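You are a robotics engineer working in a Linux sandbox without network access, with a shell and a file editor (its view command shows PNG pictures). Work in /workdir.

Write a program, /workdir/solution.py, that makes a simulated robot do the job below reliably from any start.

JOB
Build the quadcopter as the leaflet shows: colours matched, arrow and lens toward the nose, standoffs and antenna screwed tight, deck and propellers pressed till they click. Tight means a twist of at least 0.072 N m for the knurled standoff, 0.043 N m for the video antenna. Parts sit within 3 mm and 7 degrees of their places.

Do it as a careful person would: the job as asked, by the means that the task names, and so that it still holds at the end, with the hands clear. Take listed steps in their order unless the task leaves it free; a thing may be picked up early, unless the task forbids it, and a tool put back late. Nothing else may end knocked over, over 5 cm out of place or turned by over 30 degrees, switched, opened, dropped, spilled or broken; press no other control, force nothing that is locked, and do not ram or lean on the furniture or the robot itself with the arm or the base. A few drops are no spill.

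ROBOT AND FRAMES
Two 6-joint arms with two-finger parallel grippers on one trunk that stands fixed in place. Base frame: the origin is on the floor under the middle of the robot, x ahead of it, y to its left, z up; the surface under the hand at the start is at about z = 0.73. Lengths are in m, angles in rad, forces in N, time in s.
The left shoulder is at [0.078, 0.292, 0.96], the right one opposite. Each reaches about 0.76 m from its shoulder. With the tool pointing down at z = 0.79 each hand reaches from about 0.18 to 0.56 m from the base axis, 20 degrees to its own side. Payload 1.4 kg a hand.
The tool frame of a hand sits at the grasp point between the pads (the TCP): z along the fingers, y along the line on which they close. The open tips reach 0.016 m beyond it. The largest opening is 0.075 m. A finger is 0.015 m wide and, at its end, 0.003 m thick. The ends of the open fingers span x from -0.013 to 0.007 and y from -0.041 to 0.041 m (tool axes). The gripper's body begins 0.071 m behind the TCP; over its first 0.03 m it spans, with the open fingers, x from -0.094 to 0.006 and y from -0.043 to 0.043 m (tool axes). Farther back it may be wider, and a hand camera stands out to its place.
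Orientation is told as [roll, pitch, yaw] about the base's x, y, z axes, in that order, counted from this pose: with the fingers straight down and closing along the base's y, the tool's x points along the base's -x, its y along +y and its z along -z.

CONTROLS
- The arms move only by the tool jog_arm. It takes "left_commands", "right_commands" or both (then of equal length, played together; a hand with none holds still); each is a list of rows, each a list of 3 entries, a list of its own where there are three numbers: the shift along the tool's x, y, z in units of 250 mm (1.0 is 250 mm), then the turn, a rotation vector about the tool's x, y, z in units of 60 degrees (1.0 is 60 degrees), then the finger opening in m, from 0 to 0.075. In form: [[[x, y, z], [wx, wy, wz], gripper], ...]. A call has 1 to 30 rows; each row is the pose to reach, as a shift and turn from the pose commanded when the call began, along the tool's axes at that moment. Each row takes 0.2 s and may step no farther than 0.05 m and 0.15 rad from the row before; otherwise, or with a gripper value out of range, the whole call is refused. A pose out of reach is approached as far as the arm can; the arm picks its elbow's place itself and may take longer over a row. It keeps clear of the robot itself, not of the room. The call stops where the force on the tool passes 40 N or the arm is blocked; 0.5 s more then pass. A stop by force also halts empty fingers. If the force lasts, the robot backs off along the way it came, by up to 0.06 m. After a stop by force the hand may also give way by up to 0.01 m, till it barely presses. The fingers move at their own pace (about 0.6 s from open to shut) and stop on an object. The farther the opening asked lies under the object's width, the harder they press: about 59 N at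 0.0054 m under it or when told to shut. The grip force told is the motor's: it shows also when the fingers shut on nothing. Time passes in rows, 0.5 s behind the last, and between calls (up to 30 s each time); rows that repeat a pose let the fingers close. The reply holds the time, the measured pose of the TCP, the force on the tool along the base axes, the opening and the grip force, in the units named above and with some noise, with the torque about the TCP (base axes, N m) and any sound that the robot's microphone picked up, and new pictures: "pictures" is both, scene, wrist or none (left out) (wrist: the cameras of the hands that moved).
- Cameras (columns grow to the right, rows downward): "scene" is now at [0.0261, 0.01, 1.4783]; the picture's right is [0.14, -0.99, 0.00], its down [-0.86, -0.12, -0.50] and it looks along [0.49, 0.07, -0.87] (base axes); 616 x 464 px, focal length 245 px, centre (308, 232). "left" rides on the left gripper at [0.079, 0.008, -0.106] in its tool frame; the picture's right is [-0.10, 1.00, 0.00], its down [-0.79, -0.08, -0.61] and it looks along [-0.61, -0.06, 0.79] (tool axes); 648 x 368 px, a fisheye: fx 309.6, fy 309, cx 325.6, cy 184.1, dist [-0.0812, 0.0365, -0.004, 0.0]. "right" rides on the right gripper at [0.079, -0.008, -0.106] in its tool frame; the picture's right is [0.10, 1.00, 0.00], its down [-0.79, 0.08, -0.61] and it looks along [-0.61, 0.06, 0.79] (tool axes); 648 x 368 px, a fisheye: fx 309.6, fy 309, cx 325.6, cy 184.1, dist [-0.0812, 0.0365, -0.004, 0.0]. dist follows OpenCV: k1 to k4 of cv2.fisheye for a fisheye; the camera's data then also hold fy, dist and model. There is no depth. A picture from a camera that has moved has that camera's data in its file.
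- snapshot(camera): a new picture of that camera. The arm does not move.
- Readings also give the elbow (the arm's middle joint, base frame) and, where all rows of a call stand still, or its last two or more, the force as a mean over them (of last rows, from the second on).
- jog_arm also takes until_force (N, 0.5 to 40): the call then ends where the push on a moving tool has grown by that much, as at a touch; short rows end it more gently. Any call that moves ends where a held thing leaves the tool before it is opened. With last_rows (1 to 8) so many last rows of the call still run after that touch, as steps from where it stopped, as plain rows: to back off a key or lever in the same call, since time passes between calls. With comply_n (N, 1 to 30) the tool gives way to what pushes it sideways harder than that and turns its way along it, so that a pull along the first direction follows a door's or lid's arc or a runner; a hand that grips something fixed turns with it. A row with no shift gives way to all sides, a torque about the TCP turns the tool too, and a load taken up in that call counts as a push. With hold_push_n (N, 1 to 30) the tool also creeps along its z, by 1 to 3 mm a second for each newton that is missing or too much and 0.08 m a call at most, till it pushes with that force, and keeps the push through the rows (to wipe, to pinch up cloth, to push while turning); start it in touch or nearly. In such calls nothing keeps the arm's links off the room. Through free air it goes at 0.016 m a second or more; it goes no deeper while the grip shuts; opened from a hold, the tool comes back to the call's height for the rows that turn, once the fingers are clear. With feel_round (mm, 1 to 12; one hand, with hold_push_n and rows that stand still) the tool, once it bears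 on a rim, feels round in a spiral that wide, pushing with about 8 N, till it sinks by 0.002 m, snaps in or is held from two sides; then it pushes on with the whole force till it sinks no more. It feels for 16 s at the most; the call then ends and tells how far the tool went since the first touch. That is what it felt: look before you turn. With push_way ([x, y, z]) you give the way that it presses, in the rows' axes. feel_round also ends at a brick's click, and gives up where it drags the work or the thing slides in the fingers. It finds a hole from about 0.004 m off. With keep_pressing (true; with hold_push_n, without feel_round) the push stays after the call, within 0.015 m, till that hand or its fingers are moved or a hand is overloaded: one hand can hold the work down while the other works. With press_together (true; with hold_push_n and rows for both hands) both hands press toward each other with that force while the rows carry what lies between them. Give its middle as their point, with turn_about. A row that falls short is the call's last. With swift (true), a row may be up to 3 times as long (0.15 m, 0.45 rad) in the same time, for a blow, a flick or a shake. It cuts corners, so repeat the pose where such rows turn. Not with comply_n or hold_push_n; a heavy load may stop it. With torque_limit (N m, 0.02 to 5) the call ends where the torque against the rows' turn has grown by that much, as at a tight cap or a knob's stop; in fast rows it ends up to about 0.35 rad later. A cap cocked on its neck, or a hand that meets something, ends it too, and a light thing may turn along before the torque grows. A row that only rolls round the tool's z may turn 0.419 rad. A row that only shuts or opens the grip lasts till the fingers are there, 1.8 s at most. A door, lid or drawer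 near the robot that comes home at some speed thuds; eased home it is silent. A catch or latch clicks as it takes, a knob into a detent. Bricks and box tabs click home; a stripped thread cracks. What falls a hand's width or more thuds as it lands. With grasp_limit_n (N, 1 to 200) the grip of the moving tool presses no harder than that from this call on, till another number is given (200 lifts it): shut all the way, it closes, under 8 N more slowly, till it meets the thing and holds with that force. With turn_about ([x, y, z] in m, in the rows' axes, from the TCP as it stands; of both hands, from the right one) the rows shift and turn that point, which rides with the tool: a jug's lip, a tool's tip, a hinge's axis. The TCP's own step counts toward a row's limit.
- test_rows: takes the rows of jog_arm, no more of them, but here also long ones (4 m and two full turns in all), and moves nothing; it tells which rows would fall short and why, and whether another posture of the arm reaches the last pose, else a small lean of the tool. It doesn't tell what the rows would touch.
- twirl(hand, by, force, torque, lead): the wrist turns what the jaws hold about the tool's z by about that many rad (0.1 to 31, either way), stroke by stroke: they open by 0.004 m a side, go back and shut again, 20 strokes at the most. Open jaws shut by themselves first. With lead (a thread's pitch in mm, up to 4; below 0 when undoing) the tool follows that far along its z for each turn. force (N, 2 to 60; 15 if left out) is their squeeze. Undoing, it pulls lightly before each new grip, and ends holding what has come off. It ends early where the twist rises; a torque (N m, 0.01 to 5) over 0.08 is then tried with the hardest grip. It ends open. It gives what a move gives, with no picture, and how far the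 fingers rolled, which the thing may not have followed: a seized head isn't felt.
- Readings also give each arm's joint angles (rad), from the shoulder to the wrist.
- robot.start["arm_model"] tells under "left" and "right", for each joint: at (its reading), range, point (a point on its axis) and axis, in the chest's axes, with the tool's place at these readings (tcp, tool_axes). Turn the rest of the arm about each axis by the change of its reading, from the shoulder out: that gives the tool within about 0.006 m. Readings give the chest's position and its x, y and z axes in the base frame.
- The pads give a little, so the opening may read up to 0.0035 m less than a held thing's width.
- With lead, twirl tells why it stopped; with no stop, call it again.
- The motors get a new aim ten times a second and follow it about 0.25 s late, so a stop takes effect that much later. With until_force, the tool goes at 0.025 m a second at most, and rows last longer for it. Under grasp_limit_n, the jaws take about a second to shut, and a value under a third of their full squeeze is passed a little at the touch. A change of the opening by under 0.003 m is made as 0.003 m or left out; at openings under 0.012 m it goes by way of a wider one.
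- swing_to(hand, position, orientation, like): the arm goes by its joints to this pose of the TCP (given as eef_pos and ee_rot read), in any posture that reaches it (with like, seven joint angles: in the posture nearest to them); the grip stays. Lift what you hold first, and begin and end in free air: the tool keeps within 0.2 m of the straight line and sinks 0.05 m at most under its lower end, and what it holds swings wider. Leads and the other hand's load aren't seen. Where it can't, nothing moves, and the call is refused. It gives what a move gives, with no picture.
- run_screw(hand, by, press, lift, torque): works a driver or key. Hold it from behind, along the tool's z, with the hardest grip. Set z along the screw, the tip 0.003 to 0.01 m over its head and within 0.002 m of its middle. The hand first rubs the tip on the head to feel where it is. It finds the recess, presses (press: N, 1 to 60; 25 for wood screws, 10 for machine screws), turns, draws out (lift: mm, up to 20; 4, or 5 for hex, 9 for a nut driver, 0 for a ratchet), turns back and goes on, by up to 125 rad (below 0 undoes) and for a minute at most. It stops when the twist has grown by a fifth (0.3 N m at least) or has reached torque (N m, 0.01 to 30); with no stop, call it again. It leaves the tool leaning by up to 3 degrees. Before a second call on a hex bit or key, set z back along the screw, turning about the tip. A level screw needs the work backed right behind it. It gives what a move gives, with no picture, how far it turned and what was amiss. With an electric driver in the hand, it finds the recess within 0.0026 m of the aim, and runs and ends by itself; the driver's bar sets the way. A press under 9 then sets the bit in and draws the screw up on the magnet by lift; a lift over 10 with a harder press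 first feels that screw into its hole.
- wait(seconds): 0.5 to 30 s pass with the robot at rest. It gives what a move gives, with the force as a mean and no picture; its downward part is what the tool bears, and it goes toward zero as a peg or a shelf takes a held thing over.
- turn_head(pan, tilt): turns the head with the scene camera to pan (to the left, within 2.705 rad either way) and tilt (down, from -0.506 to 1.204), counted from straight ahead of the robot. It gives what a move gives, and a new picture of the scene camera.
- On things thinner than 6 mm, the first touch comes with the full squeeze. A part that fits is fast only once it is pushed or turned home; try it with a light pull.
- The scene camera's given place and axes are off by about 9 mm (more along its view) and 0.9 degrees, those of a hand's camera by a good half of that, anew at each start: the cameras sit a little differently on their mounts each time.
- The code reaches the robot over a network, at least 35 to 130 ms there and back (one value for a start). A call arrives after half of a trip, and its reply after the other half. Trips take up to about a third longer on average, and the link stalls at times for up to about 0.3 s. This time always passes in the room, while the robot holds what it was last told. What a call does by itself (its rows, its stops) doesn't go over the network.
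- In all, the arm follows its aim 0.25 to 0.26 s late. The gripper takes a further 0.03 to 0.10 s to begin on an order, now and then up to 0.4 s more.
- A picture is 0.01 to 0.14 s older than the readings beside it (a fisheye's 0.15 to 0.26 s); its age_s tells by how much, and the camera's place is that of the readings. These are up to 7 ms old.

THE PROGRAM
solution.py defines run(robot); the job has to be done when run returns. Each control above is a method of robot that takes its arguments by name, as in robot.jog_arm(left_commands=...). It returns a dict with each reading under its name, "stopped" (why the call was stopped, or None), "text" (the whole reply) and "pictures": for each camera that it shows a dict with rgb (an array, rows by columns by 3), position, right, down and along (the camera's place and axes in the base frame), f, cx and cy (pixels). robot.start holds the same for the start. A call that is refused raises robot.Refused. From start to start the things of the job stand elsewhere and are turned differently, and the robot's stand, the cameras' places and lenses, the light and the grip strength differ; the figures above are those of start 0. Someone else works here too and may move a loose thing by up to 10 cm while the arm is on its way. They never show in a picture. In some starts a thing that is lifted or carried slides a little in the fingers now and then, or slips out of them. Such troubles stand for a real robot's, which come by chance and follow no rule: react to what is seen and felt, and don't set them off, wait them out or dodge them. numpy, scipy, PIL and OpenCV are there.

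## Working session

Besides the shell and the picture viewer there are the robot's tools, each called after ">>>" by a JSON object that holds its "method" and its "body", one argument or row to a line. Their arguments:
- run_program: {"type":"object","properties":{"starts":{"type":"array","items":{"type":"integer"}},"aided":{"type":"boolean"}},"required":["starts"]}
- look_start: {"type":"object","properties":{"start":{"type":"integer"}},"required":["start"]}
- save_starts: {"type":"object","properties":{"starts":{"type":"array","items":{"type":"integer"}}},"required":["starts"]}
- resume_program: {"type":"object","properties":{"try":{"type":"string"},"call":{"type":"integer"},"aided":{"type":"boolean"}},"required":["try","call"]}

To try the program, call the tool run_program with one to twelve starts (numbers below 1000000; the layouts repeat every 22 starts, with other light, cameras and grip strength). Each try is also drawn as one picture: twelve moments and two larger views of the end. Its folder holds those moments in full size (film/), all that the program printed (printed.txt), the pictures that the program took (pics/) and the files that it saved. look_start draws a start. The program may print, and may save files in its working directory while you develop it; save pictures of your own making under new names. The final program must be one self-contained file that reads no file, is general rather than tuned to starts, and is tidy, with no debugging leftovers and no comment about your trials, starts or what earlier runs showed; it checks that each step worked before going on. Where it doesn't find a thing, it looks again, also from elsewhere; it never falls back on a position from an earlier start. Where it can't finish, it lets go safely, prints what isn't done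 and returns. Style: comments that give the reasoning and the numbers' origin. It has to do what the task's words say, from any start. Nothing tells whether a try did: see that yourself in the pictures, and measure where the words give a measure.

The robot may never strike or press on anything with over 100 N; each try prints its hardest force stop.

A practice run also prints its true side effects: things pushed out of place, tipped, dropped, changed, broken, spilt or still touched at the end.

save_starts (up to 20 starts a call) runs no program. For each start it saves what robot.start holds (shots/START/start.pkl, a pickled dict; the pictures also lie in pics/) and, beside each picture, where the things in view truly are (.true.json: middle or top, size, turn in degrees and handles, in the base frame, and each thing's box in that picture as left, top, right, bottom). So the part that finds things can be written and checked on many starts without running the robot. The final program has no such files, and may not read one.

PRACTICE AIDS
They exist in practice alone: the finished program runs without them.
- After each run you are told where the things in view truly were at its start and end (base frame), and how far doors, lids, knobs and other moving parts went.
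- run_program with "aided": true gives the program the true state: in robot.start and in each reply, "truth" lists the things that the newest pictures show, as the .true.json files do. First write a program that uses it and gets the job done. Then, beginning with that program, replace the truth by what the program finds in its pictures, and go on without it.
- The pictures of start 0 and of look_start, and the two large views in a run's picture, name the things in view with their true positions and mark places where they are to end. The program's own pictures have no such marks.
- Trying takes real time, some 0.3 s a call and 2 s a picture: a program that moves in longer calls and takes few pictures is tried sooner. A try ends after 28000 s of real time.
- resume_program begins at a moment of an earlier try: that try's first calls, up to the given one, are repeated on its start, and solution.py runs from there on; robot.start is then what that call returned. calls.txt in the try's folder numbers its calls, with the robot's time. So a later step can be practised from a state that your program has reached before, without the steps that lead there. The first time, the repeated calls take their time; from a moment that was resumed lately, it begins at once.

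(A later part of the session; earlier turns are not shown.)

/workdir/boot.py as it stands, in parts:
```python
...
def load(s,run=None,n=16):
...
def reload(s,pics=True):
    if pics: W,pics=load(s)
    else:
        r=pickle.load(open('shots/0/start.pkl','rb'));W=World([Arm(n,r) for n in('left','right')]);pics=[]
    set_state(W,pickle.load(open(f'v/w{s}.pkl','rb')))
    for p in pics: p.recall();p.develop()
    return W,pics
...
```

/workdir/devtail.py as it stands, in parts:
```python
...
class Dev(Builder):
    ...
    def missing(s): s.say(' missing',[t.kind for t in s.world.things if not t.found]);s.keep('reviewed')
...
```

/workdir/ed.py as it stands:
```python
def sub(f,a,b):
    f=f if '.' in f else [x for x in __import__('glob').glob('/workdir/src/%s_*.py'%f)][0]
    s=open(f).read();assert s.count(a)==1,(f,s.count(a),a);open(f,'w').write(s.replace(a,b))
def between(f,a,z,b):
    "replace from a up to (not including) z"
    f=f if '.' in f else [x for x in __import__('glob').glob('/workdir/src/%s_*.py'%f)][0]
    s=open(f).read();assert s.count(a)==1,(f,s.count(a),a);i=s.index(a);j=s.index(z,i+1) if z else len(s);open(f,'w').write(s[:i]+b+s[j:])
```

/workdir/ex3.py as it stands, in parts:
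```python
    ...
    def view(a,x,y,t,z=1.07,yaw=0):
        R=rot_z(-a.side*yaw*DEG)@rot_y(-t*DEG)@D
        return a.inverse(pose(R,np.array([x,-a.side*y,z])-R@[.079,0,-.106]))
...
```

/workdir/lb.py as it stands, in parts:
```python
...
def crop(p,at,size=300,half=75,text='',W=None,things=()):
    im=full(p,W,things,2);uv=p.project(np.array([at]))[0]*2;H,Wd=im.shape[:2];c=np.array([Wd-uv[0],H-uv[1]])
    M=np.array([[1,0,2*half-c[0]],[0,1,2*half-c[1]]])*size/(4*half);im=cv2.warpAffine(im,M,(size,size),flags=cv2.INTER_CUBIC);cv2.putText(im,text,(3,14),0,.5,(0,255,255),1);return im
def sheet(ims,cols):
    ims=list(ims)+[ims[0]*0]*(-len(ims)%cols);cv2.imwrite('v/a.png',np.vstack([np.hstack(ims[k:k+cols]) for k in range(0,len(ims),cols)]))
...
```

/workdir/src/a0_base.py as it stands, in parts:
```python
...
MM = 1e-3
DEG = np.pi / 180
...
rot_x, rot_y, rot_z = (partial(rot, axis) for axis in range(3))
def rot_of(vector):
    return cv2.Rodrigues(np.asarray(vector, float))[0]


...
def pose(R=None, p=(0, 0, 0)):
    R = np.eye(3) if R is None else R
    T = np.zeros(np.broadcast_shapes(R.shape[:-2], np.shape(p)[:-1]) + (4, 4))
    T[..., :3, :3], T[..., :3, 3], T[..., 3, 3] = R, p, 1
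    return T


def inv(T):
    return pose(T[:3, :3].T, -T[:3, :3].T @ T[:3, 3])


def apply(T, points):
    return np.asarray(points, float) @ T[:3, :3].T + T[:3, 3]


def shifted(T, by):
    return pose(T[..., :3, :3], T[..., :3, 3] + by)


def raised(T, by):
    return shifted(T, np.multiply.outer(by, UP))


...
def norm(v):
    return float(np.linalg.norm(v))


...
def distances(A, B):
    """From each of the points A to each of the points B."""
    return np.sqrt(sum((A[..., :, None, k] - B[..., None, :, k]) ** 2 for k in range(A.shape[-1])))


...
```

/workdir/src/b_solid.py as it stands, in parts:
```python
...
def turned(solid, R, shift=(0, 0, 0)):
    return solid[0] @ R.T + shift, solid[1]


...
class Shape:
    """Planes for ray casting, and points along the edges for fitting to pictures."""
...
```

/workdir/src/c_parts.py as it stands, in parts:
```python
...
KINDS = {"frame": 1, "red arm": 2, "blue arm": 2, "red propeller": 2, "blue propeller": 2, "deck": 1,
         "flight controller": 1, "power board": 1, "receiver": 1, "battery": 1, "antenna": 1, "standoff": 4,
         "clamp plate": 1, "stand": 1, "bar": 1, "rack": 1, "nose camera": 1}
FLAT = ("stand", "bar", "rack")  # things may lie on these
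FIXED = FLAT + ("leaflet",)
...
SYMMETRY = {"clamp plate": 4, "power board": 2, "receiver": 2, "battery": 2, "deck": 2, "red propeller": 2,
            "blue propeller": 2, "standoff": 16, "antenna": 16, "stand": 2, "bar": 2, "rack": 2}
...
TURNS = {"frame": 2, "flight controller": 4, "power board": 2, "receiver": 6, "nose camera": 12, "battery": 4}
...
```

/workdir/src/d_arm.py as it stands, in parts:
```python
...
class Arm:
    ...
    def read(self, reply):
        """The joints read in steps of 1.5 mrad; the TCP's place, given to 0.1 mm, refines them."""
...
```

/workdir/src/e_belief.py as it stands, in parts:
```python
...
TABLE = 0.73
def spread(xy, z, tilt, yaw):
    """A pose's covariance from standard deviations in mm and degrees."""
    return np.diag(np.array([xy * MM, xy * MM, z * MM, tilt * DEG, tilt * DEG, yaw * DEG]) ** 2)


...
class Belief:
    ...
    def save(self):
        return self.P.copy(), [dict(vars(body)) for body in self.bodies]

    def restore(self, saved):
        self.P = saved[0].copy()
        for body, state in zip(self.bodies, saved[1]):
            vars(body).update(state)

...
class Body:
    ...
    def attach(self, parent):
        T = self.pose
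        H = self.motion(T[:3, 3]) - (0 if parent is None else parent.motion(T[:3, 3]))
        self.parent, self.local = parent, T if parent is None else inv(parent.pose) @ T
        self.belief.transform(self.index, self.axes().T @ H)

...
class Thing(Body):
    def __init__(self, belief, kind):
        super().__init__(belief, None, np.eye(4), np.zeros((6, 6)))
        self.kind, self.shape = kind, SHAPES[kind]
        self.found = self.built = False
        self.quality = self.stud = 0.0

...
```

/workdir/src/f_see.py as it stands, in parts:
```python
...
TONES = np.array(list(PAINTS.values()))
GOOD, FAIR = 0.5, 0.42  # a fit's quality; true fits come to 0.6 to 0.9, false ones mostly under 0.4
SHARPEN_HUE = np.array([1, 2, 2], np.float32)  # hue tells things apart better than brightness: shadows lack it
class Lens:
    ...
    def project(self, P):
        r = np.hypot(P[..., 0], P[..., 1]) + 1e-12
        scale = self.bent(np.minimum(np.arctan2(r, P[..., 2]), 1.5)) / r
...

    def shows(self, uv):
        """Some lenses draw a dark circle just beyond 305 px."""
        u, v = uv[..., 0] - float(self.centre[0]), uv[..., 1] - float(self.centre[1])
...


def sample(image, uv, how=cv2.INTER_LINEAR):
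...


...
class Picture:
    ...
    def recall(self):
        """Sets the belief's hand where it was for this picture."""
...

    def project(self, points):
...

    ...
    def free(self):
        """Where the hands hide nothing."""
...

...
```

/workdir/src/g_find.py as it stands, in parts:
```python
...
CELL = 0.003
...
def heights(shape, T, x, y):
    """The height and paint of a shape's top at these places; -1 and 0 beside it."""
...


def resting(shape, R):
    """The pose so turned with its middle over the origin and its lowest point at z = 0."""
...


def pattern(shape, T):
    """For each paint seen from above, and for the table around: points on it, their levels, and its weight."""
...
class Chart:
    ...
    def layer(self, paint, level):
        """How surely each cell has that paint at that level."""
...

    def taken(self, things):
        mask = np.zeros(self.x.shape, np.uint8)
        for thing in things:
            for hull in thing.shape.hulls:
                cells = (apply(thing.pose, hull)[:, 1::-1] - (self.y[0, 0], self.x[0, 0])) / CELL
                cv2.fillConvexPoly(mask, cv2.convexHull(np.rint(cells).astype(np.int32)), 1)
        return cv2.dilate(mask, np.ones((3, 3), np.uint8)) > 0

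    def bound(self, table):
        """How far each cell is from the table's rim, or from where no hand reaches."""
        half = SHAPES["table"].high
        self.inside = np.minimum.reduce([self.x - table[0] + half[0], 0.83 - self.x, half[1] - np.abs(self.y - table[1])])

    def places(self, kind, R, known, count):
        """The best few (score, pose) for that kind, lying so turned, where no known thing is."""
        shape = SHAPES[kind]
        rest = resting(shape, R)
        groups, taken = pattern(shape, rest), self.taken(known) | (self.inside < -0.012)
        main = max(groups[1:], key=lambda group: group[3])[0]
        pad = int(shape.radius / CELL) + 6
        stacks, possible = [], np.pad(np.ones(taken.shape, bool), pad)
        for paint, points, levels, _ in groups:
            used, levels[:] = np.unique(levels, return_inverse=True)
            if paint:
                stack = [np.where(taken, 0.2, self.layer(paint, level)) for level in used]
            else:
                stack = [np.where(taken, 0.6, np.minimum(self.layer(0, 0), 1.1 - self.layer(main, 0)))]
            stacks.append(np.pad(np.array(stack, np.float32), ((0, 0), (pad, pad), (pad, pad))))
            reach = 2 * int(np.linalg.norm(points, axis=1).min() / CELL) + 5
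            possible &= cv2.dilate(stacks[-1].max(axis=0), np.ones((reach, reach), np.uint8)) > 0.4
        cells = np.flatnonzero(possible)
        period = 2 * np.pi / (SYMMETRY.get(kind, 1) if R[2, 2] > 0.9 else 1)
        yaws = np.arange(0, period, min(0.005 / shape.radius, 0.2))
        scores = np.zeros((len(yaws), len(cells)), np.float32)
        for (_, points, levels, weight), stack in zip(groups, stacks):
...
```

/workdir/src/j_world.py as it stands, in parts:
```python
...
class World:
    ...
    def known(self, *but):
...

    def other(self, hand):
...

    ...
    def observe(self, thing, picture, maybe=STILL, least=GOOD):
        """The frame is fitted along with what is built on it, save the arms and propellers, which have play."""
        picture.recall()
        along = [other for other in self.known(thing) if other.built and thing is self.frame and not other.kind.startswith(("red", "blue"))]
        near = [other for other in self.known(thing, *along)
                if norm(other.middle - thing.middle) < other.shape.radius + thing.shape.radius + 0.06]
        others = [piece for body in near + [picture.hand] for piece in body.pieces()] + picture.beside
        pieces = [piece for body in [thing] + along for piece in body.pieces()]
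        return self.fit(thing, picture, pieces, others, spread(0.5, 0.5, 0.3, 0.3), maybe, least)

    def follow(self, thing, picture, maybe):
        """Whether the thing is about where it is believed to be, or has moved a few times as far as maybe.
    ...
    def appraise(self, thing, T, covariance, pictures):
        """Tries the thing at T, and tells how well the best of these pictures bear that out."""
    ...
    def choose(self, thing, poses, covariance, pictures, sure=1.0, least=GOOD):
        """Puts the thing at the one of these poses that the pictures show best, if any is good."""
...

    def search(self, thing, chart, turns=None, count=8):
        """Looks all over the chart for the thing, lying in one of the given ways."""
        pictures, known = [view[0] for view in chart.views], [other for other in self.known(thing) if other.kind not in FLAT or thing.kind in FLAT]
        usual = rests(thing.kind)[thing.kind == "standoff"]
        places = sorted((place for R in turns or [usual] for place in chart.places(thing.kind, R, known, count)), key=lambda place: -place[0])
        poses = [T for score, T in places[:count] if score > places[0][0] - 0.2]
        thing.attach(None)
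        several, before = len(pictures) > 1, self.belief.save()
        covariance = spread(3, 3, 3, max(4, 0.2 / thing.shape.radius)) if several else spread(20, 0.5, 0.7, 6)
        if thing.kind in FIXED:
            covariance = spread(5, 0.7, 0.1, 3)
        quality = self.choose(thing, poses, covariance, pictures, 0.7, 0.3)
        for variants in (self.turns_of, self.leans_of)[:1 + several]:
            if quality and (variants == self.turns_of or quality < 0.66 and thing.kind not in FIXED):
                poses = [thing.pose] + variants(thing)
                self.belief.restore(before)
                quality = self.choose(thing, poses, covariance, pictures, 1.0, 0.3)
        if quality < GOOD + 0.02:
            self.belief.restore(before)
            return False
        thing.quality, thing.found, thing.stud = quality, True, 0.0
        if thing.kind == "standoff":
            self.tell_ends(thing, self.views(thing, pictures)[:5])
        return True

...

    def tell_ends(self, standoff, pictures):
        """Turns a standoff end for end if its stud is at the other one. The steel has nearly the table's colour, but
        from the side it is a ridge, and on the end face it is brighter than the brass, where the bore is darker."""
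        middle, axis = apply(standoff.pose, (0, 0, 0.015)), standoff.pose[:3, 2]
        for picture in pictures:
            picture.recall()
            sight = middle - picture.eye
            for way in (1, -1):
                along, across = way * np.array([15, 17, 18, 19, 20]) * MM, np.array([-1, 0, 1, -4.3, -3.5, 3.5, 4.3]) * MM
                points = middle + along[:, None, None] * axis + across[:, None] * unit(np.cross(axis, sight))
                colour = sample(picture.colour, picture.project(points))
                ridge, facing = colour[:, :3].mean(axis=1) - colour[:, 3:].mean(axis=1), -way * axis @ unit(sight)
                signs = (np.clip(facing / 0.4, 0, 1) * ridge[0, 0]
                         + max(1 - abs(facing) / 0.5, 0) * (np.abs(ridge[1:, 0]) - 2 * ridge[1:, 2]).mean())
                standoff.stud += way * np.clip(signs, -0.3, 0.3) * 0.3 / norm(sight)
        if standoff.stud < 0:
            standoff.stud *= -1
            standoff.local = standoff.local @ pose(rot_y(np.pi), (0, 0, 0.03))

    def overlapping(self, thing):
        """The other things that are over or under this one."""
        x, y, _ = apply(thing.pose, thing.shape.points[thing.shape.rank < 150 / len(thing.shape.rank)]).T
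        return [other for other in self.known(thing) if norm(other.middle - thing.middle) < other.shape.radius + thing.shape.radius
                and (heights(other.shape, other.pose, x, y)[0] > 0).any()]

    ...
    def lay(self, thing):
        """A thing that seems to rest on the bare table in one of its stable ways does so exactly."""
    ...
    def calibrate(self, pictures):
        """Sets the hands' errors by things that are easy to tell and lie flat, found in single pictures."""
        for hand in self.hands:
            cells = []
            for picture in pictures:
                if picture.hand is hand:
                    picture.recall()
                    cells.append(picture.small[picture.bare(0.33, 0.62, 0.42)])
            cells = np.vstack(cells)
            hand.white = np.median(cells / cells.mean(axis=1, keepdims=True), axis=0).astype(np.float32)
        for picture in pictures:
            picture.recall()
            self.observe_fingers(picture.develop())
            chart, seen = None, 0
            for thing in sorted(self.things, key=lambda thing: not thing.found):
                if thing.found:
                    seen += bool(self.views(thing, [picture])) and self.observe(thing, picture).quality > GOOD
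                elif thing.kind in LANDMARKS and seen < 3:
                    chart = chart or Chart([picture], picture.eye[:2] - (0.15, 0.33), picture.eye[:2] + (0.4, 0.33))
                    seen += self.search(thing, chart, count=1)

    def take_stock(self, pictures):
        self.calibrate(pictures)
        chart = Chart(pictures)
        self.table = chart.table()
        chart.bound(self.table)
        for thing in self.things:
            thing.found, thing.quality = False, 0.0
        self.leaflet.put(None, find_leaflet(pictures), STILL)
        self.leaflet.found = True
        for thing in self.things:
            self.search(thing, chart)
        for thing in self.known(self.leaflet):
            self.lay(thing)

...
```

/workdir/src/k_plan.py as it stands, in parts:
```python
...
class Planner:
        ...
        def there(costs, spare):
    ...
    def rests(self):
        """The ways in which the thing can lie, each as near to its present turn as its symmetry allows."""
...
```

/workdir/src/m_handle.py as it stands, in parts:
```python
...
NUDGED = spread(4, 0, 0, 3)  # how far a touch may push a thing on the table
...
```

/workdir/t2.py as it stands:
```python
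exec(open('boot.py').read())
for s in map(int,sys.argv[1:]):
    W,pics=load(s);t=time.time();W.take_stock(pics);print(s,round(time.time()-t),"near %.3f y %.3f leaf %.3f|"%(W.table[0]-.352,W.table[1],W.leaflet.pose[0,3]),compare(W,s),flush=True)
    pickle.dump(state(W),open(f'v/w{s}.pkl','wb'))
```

View /workdir/v/a.png

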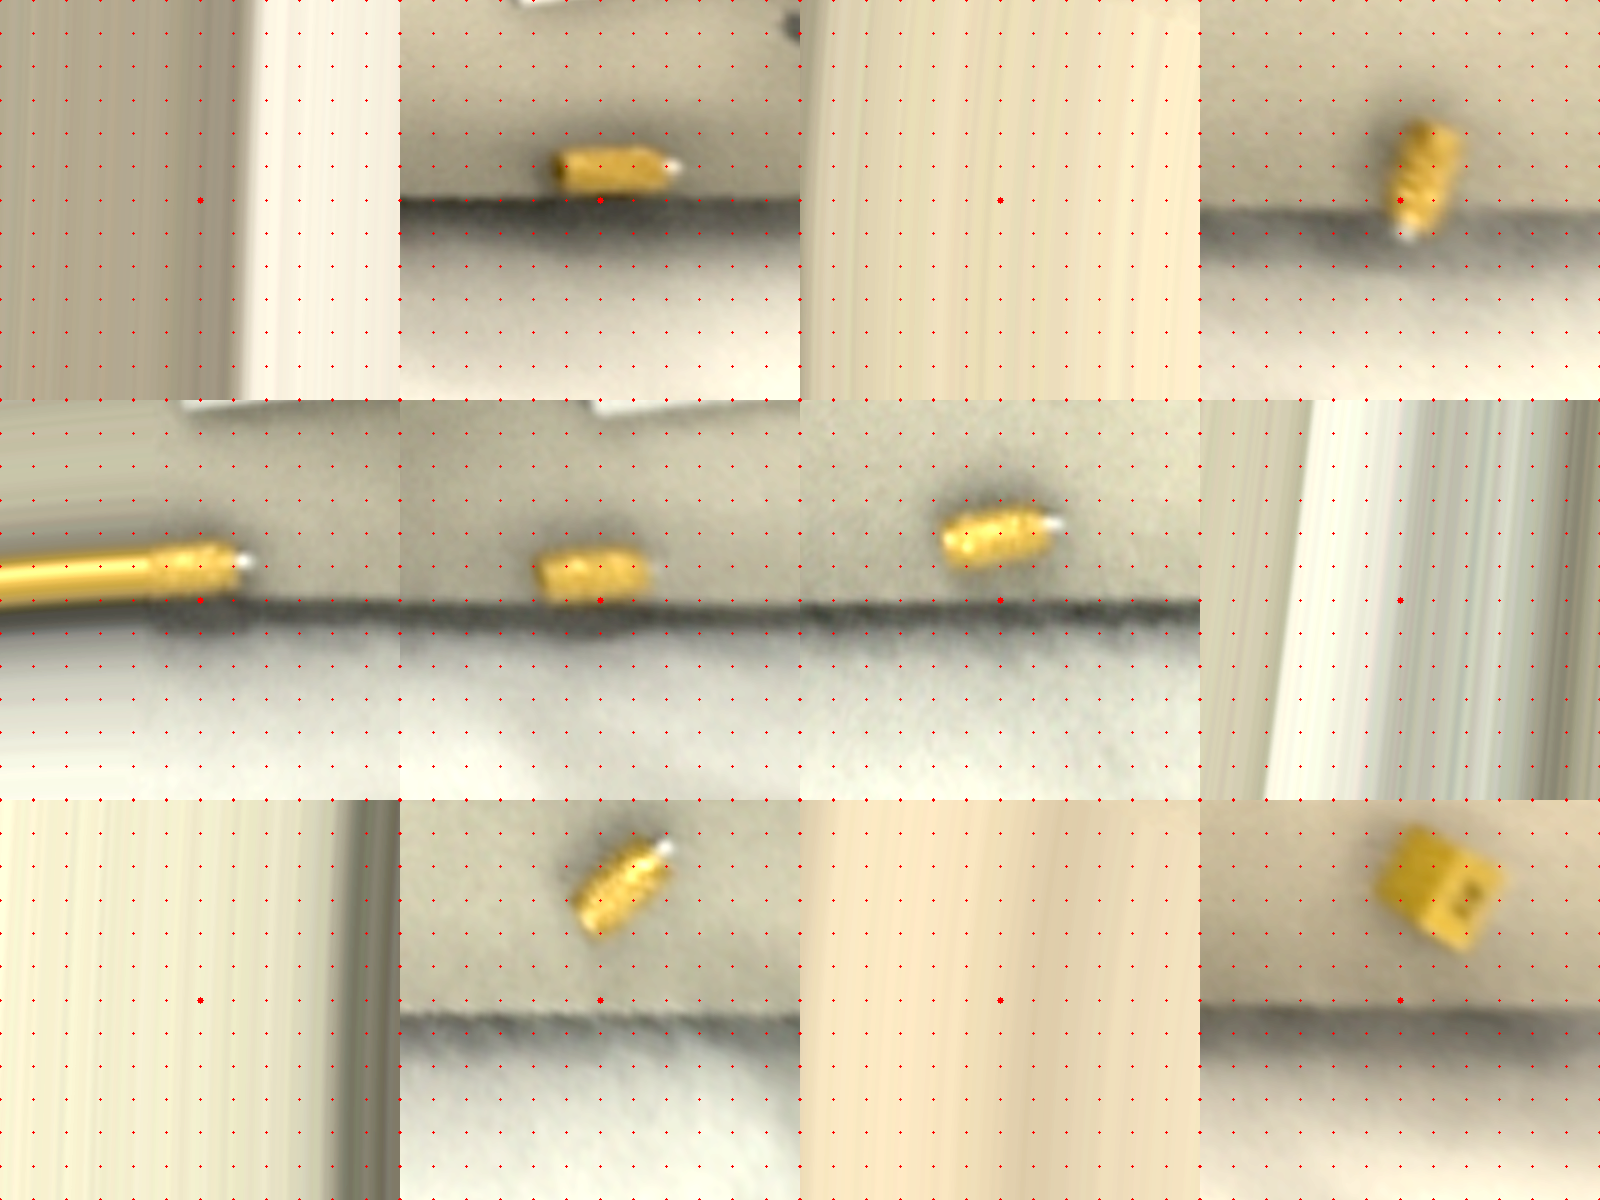

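```bash
cd /workdir; cat > t5.py <<'E'
exec(open('lb.py').read())
ims=[]
for s,at in ((63,(.402,-.186,.745)),(47,(.765,-.39,.74)),(53,(.30,-.2,.74)),(63,(.5,-.42,.74))):
    W,pics=reload(s);at=np.array(at)
    def d(p):
        p.recall();uv=p.project(at[None])[None];return norm(p.eye-at)+9*(not(p.lens.shows(uv)*sample(p.free(),uv))[0,0])
    pics.sort(key=d)
    for p in pics[:4]:
        p.recall();ims.append(crop(p,at,350,90 if s==63 else 45,'%d %.2f'%(s,d(p)),W,[t for t in W.known() if norm(t.middle-at)<.12]))
    print([(t.kind,round(t.quality,2)) for t in W.known() if norm(t.middle-at)<.12])
sheet(ims,4)
E
./py t5.py
```

```text
[('clamp plate', np.float64(0.53)), ('stand', np.float64(0.93))]
[]
[('power board', np.float64(0.69)), ('battery', np.float64(0.9)), ('standoff', np.float64(0.59))]
[('antenna', np.float64(0.85)), ('standoff', np.float64(0.85)), ('rack', np.float64(0.92))]
```

View /workdir/v/a.png

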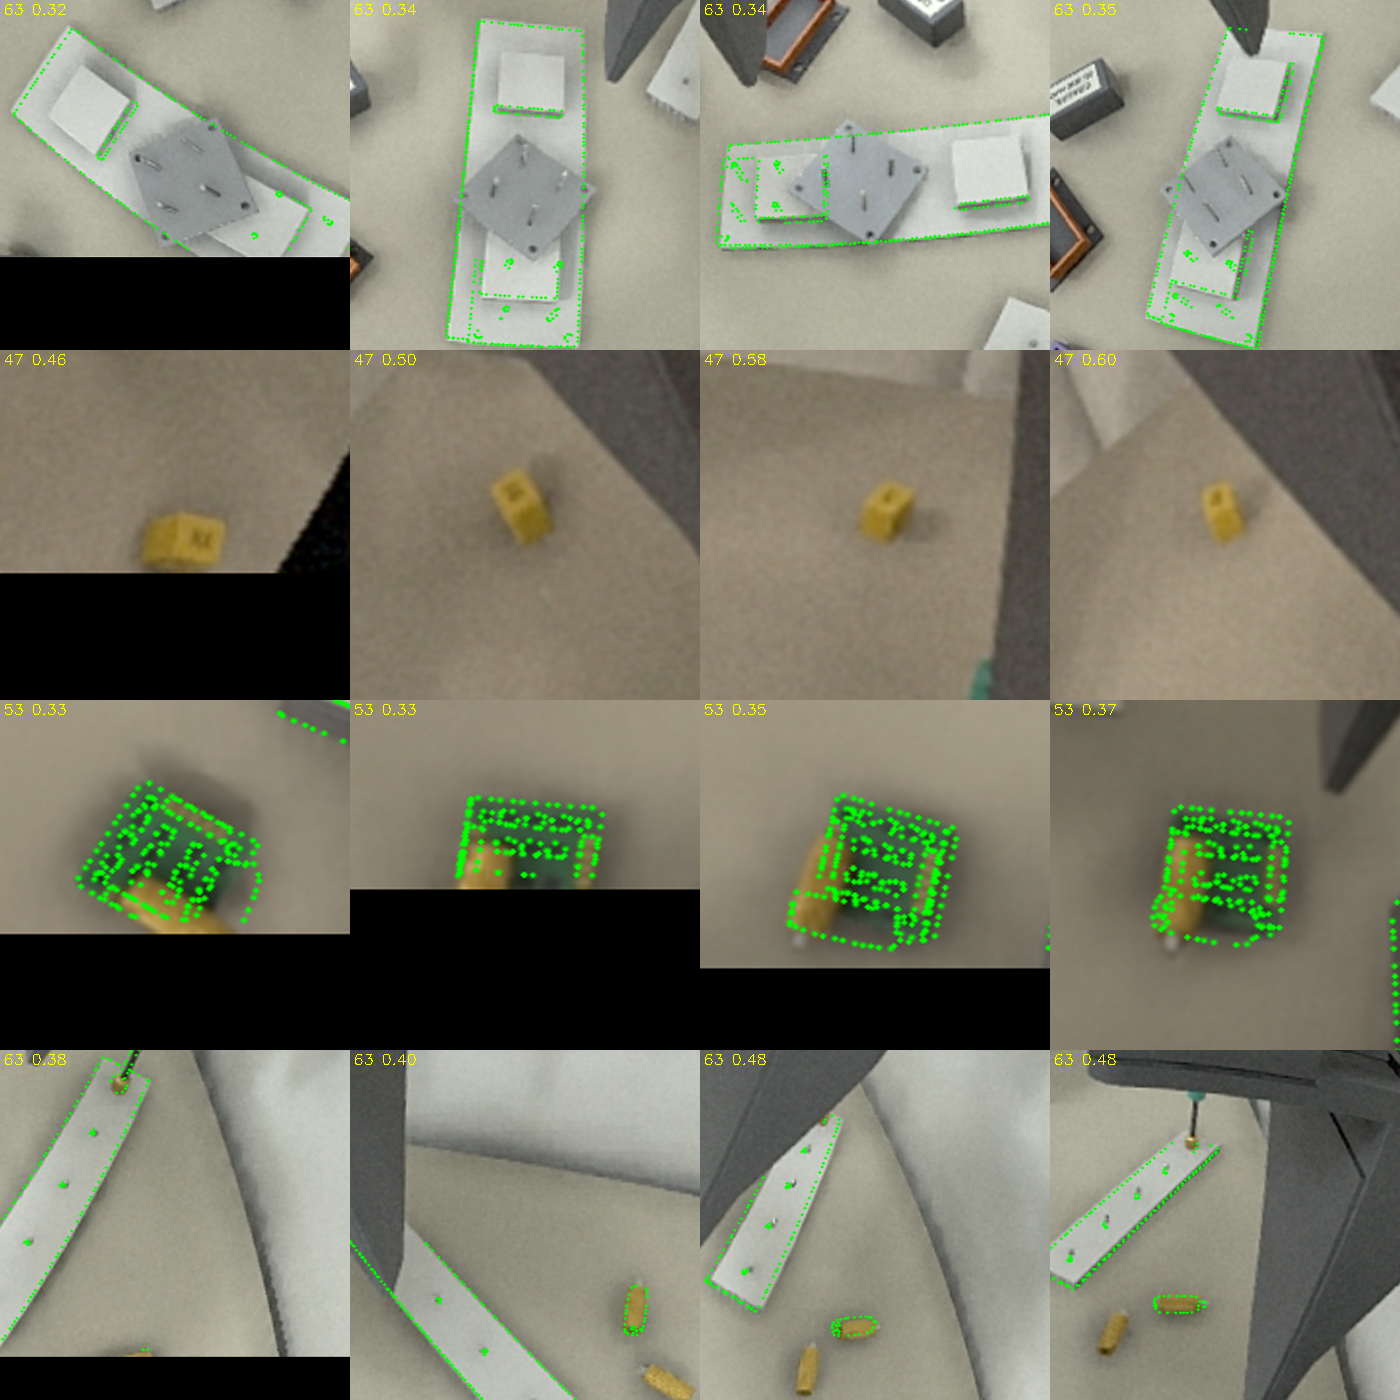

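```bash
cd /workdir; cat > e1.py <<'E'
from ed import *
sub('c','''"antenna": 1, "standoff": 4,
         "clamp plate": 1, "stand": 1, "bar": 1, "rack": 1, "nose camera": 1}''','''"antenna": 1, "standoff": 4,
         "stand": 1, "bar": 1, "rack": 1, "clamp plate": 1, "nose camera": 1}''')
sub('f','''GOOD, FAIR = 0.5, 0.42  # a fit's quality; true fits come to 0.6 to 0.9, false ones mostly under 0.4''',
'''ALIKE = (distances(TONES[:, 3:5], TONES[:, 3:5]) < 0.25) & (distances(TONES[:, :1], TONES[:, :1]) < 0.6)
# A fit's quality. True fits come to 0.6 to 0.9, false ones mostly stay under 0.4, those on a look-alike under 0.65.
SURE, GOOD, FAIR = 0.68, 0.5, 0.42''')
between('g','    def taken(self, things):','    def bound(','''    def taken(self, things, paint=None):
        """The cells that these things cover, or only their parts that look like that paint. The leaflet shows all paints."""
        mask = np.zeros(self.x.shape, np.uint8)
        for thing in things:
            for hull, own in zip(thing.shape.hulls, thing.shape.paint):
                if paint is None or ALIKE[paint, own] or thing.kind == "leaflet":
                    cells = (apply(thing.pose, hull)[:, 1::-1] - (self.y[0, 0], self.x[0, 0])) / CELL
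                    cv2.fillConvexPoly(mask, cv2.convexHull(np.rint(cells).astype(np.int32)), 1)
        return (cv2.dilate(mask, np.ones((3, 3), np.uint8)) > 0) | (self.inside < -0.012)

''')
between('g','    def places(self, kind','        main = max(','''    def places(self, kind, shape, R, known, count):
        """The best few (score, pose) for that kind, lying so turned, that the known things don't account for."""
        rest, rivals = resting(shape, R), [thing for thing in known if thing.kind not in FLAT or kind in FLAT]
        groups, taken = pattern(shape, rest), self.taken(known)
''')
sub('g','''                stack = [np.where(taken, 0.2, self.layer(paint, level)) for level in used]
            else:
                stack = [np.where(taken, 0.6, np.minimum(self.layer(0, 0), 1.1 - self.layer(main, 0)))]''',
'''                stack = np.where(self.taken(rivals, paint), 0.2, [self.layer(paint, level) for level in used])
            else:
                stack = [np.where(self.taken(rivals, main), 0.6, np.minimum(np.where(taken, 0.6, self.layer(0, 0)), 1.1 - self.layer(main, 0)))]''')
between('j','    def search(self, thing, chart','    def tell_ends','''    def load(self, thing):
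        """What is built on the thing."""
        return [other for other in self.known() if other.built] if thing is self.frame else []

    def whole(self, thing):
        """The thing's shape with all that is built on it."""
        parts = [(other.shape, inv(thing.pose) @ other.pose) for other in self.load(thing)]
        solids = [turned(solid, T[:3, :3], T[:3, 3] / MM) for shape, T in parts for solid in shape.solids]
        return Shape(thing.shape.solids + solids, 8) if solids else thing.shape

    def search(self, thing, chart, turns, least, count=8):
        """Looks all over the chart for the thing, lying in one of the given ways. The best places are kept as hints."""
        pictures, known, shape = [view[0] for view in chart.views], self.known(thing, *self.load(thing)), self.whole(thing)
        places = sorted((place for R in turns for place in chart.places(thing.kind, shape, R, known, count)), key=lambda place: -place[0])
        poses = [T for score, T in places[:count] if score > places[0][0] - 0.2]
        thing.attach(None)
        several, before, ranked = len(pictures) > 1, self.belief.save(), []
        covariance = spread(3, 3, 3, max(4, 0.2 / thing.shape.radius)) if several else spread(20, 0.5, 0.7, 6)
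        if thing.kind in FIXED:
            covariance = spread(5, 0.7, 0.1, 3)
        for T in poses:
            ranked.append((self.appraise(thing, self.onto_others(thing, T, known), covariance, pictures), thing.pose))
            self.belief.restore(before)
            if ranked[-1][0] > SURE + 0.04:
                break
        ranked.sort(key=lambda entry: -entry[0])
        best, quality = None, least
        for appraised, T in ranked[:3 if least < SURE and several else 1]:
            for variants in (self.turns_of, self.leans_of)[:1 + (several and thing.kind not in FIXED)]:
                if appraised > 0.3 and quality <= SURE and (variants == self.turns_of or appraised < SURE):
                    self.belief.restore(before)
                    appraised = self.choose(thing, [T] + variants(thing, T), covariance, pictures, 1.0, 0.3)
                    T = thing.pose
            if appraised > quality and quality <= SURE:
                best, quality = self.belief.save(), appraised
        self.belief.restore(best or before)
        thing.hints = [apply(T, thing.shape.middle) for _, T in ranked[:2]]
        if best:
            thing.quality, thing.found, thing.stud = quality, True, 0.0
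            if thing.kind == "standoff":
                self.tell_ends(thing, self.views(thing, pictures)[:5])
        return thing.found

    def onto_others(self, thing, T, others):
        """The pose on the table, raised onto what is known to lie there."""
        x, y, _ = apply(T, thing.shape.points[thing.shape.rank < 60 / len(thing.shape.rank)]).T
        near = [other for other in others if norm(other.middle - T[:3, 3]) < other.shape.radius + 2 * thing.shape.radius]
        tops = np.max([TABLE + 0 * x] + [heights(other.shape, other.pose, x, y)[0] for other in near], axis=0)
        return T if thing.kind in FIXED or thing is self.frame else raised(T, np.percentile(tops, 60) - TABLE)

    def turns_of(self, thing, T):
        n, centre = TURNS.get(thing.kind, 1), pose(None, apply(T, thing.shape.middle))
        angles = np.arange(1, n) * 2 * np.pi / n / SYMMETRY.get(thing.kind, 1)
        return [centre @ pose(rot_z(a)) @ inv(centre) @ T for a in angles]

    def leans_of(self, thing, T):
        """Poses with one side, or all of it, up on something about 10 mm high, and poses rolled about its x."""
        lean, middle = 0.008 / thing.shape.radius, apply(T, thing.shape.middle)
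        turns = [rot_of(lean * np.array([np.cos(a), np.sin(a), 0])) @ T[:3, :3] for a in np.arange(6) * np.pi / 3]
        turns += [T[:3, :3] @ rot_x(a * DEG) for a in (-36, -18, 18, 36) if thing.kind.endswith(("arm", "propeller"))]
        return [raised(T, 0.009)] + [shifted(resting(thing.shape, R), (*middle[:2], TABLE)) for R in turns]

''')
sub('j','''                    seen += self.search(thing, chart, count=1)''','''                    seen += self.search(thing, chart, rests(thing.kind)[:1], GOOD + 0.04, 1)''')
between('j','''        for thing in self.things:
            self.search(thing, chart)''',None,'''        self.gather(self.things, chart)

    def gather(self, things, chart):
        """Looks for these things. Sure finds come first, so that no poorer look-alike takes their places.
        One that was seen before may have fallen and lie in any way."""
        for least in (SURE, GOOD + 0.04):
            for thing in things:
                ways = rests(thing.kind)
                usual, fallen = [ways[thing.kind == "standoff"]], thing.quality and thing is not self.frame
                if not thing.found and (least == SURE or not fallen):
                    self.search(thing, chart, usual, least)
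                if not thing.found and fallen:
                    self.search(thing, chart, ways, least, 12)
        for thing in things:
            if thing.found:
                self.lay(thing)

    def review(self, pictures, chart):
        """Checks the loose things that the pictures show, and looks for all that are missing."""
        chart.bound(self.table)
        doubted = []
        for thing in self.known():
            views = self.views(thing, pictures)[:3] if thing.kind not in FIXED and not thing.built else []
            if len(views) > 1 and not sum(self.follow(thing, picture, NUDGED) for picture in views):
                thing.found = False
                doubted.append(thing)
        self.gather([thing for thing in self.things if not thing.found and thing.kind not in FIXED], chart)
        for thing in doubted:  # what isn't seen anywhere else may just be hidden
            thing.found = True
''')
sub('j','''        along = [other for other in self.known(thing) if other.built and thing is self.frame and not other.kind.startswith(("red", "blue"))]''',
'''        along = [other for other in self.load(thing) if not other.kind.startswith(("red", "blue"))]''')
sub('j','''        return [other for other in self.known(thing) if norm(other.middle - thing.middle) < other.shape.radius + thing.shape.radius
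                and (heights''','''        return [other for other in self.known(thing, *self.load(thing)) if norm(other.middle - thing.middle) < other.shape.radius + thing.shape.radius
                and (heights''')
sub('e','''        self.found = self.built = False
        self.quality = self.stud = 0.0''','''        self.found = self.built = self.fast = False  # fast: pressed or screwed home, where that is asked
        self.quality = self.stud = 0.0
        self.hints = []''')
E
./py e1.py; (./py t2.py 47 63 53 46 59 60 44 45 48 49 > v/o1 & ./py t2.py 57 58 61 62 50 51 52 54 55 78 > v/o2; wait); cat v/o1 v/o2
```

```text
47 35 near 0.236 y 0.021 leaf 0.716| 
63 33 near 0.179 y 0.027 leaf 0.666| clap 0.57 OFF 69/35
53 29 near 0.230 y 0.072 leaf 0.680| blua 0.81 OFF 197/-25
46 32 near 0.155 y -0.027 leaf 0.544| flight controller MISSING, powb 0.65
59 21 near 0.236 y -0.075 leaf 0.704| power board MISSING
60 24 near 0.188 y 0.027 leaf 0.654| 
44 22 near 0.239 y 0.078 leaf 0.710| 
45 28 near 0.158 y -0.021 leaf 0.596| decd 0.61
48 23 near 0.287 y 0.072 leaf 0.740| 
49 21 near 0.188 y -0.027 leaf 0.627| 
57 33 near 0.233 y 0.069 leaf 0.684| 
58 22 near 0.248 y 0.027 leaf 0.687| 
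61 24 near 0.194 y 0.081 leaf 0.674| 
62 21 near 0.242 y -0.021 leaf 0.676| 
50 25 near 0.230 y -0.072 leaf 0.686| 
51 27 near 0.233 y 0.081 leaf 0.686| 
52 23 near 0.236 y -0.030 leaf 0.720| powb 0.60
54 23 near 0.239 y 0.075 leaf 0.680| 
55 24 near 0.176 y 0.069 leaf 0.664| 
78 23 near 0.290 y -0.072 leaf 0.710| 
```

```bash
cd /workdir && ls && wc -l src/*.py
```

```text
__pycache__
body.py
boot.py
crop.py
dev.py
devtail.py
e1.py
ed.py
ex.py
ex1.py
ex2.py
ex3.py
ex4.py
ex5.py
ex_screw.py
fing.py
fitp.py
geo.py
grid.py
kerr.py
kin0.py
lag.py
lb.py
learn.py
learn2.py
lg
lib0.py
lst.py
meas.py
mk
mk_src
mo.py
mock.py
mont.py
pics
py
rd.py
rec.py
reg.py
runs
sc
shots
sites.py
solution.py
src
src_bak1
src_bak2
src_bak3
src_bak4
start0
t.py
t2.py
t3.py
t4.py
t5.py
t6.py
tm.py
v
    97 src/a0_base.py
    31 src/aa_paint.py
   100 src/b_solid.py
   136 src/c_parts.py
   151 src/d_arm.py
   184 src/e_belief.py
   270 src/f_see.py
   153 src/g_find.py
   127 src/h_ground.py
    99 src/i_grips.py
   293 src/j_world.py
   208 src/k_plan.py
   183 src/l_drive.py
   191 src/m_handle.py
   192 src/n_build.py
  2415 total
```

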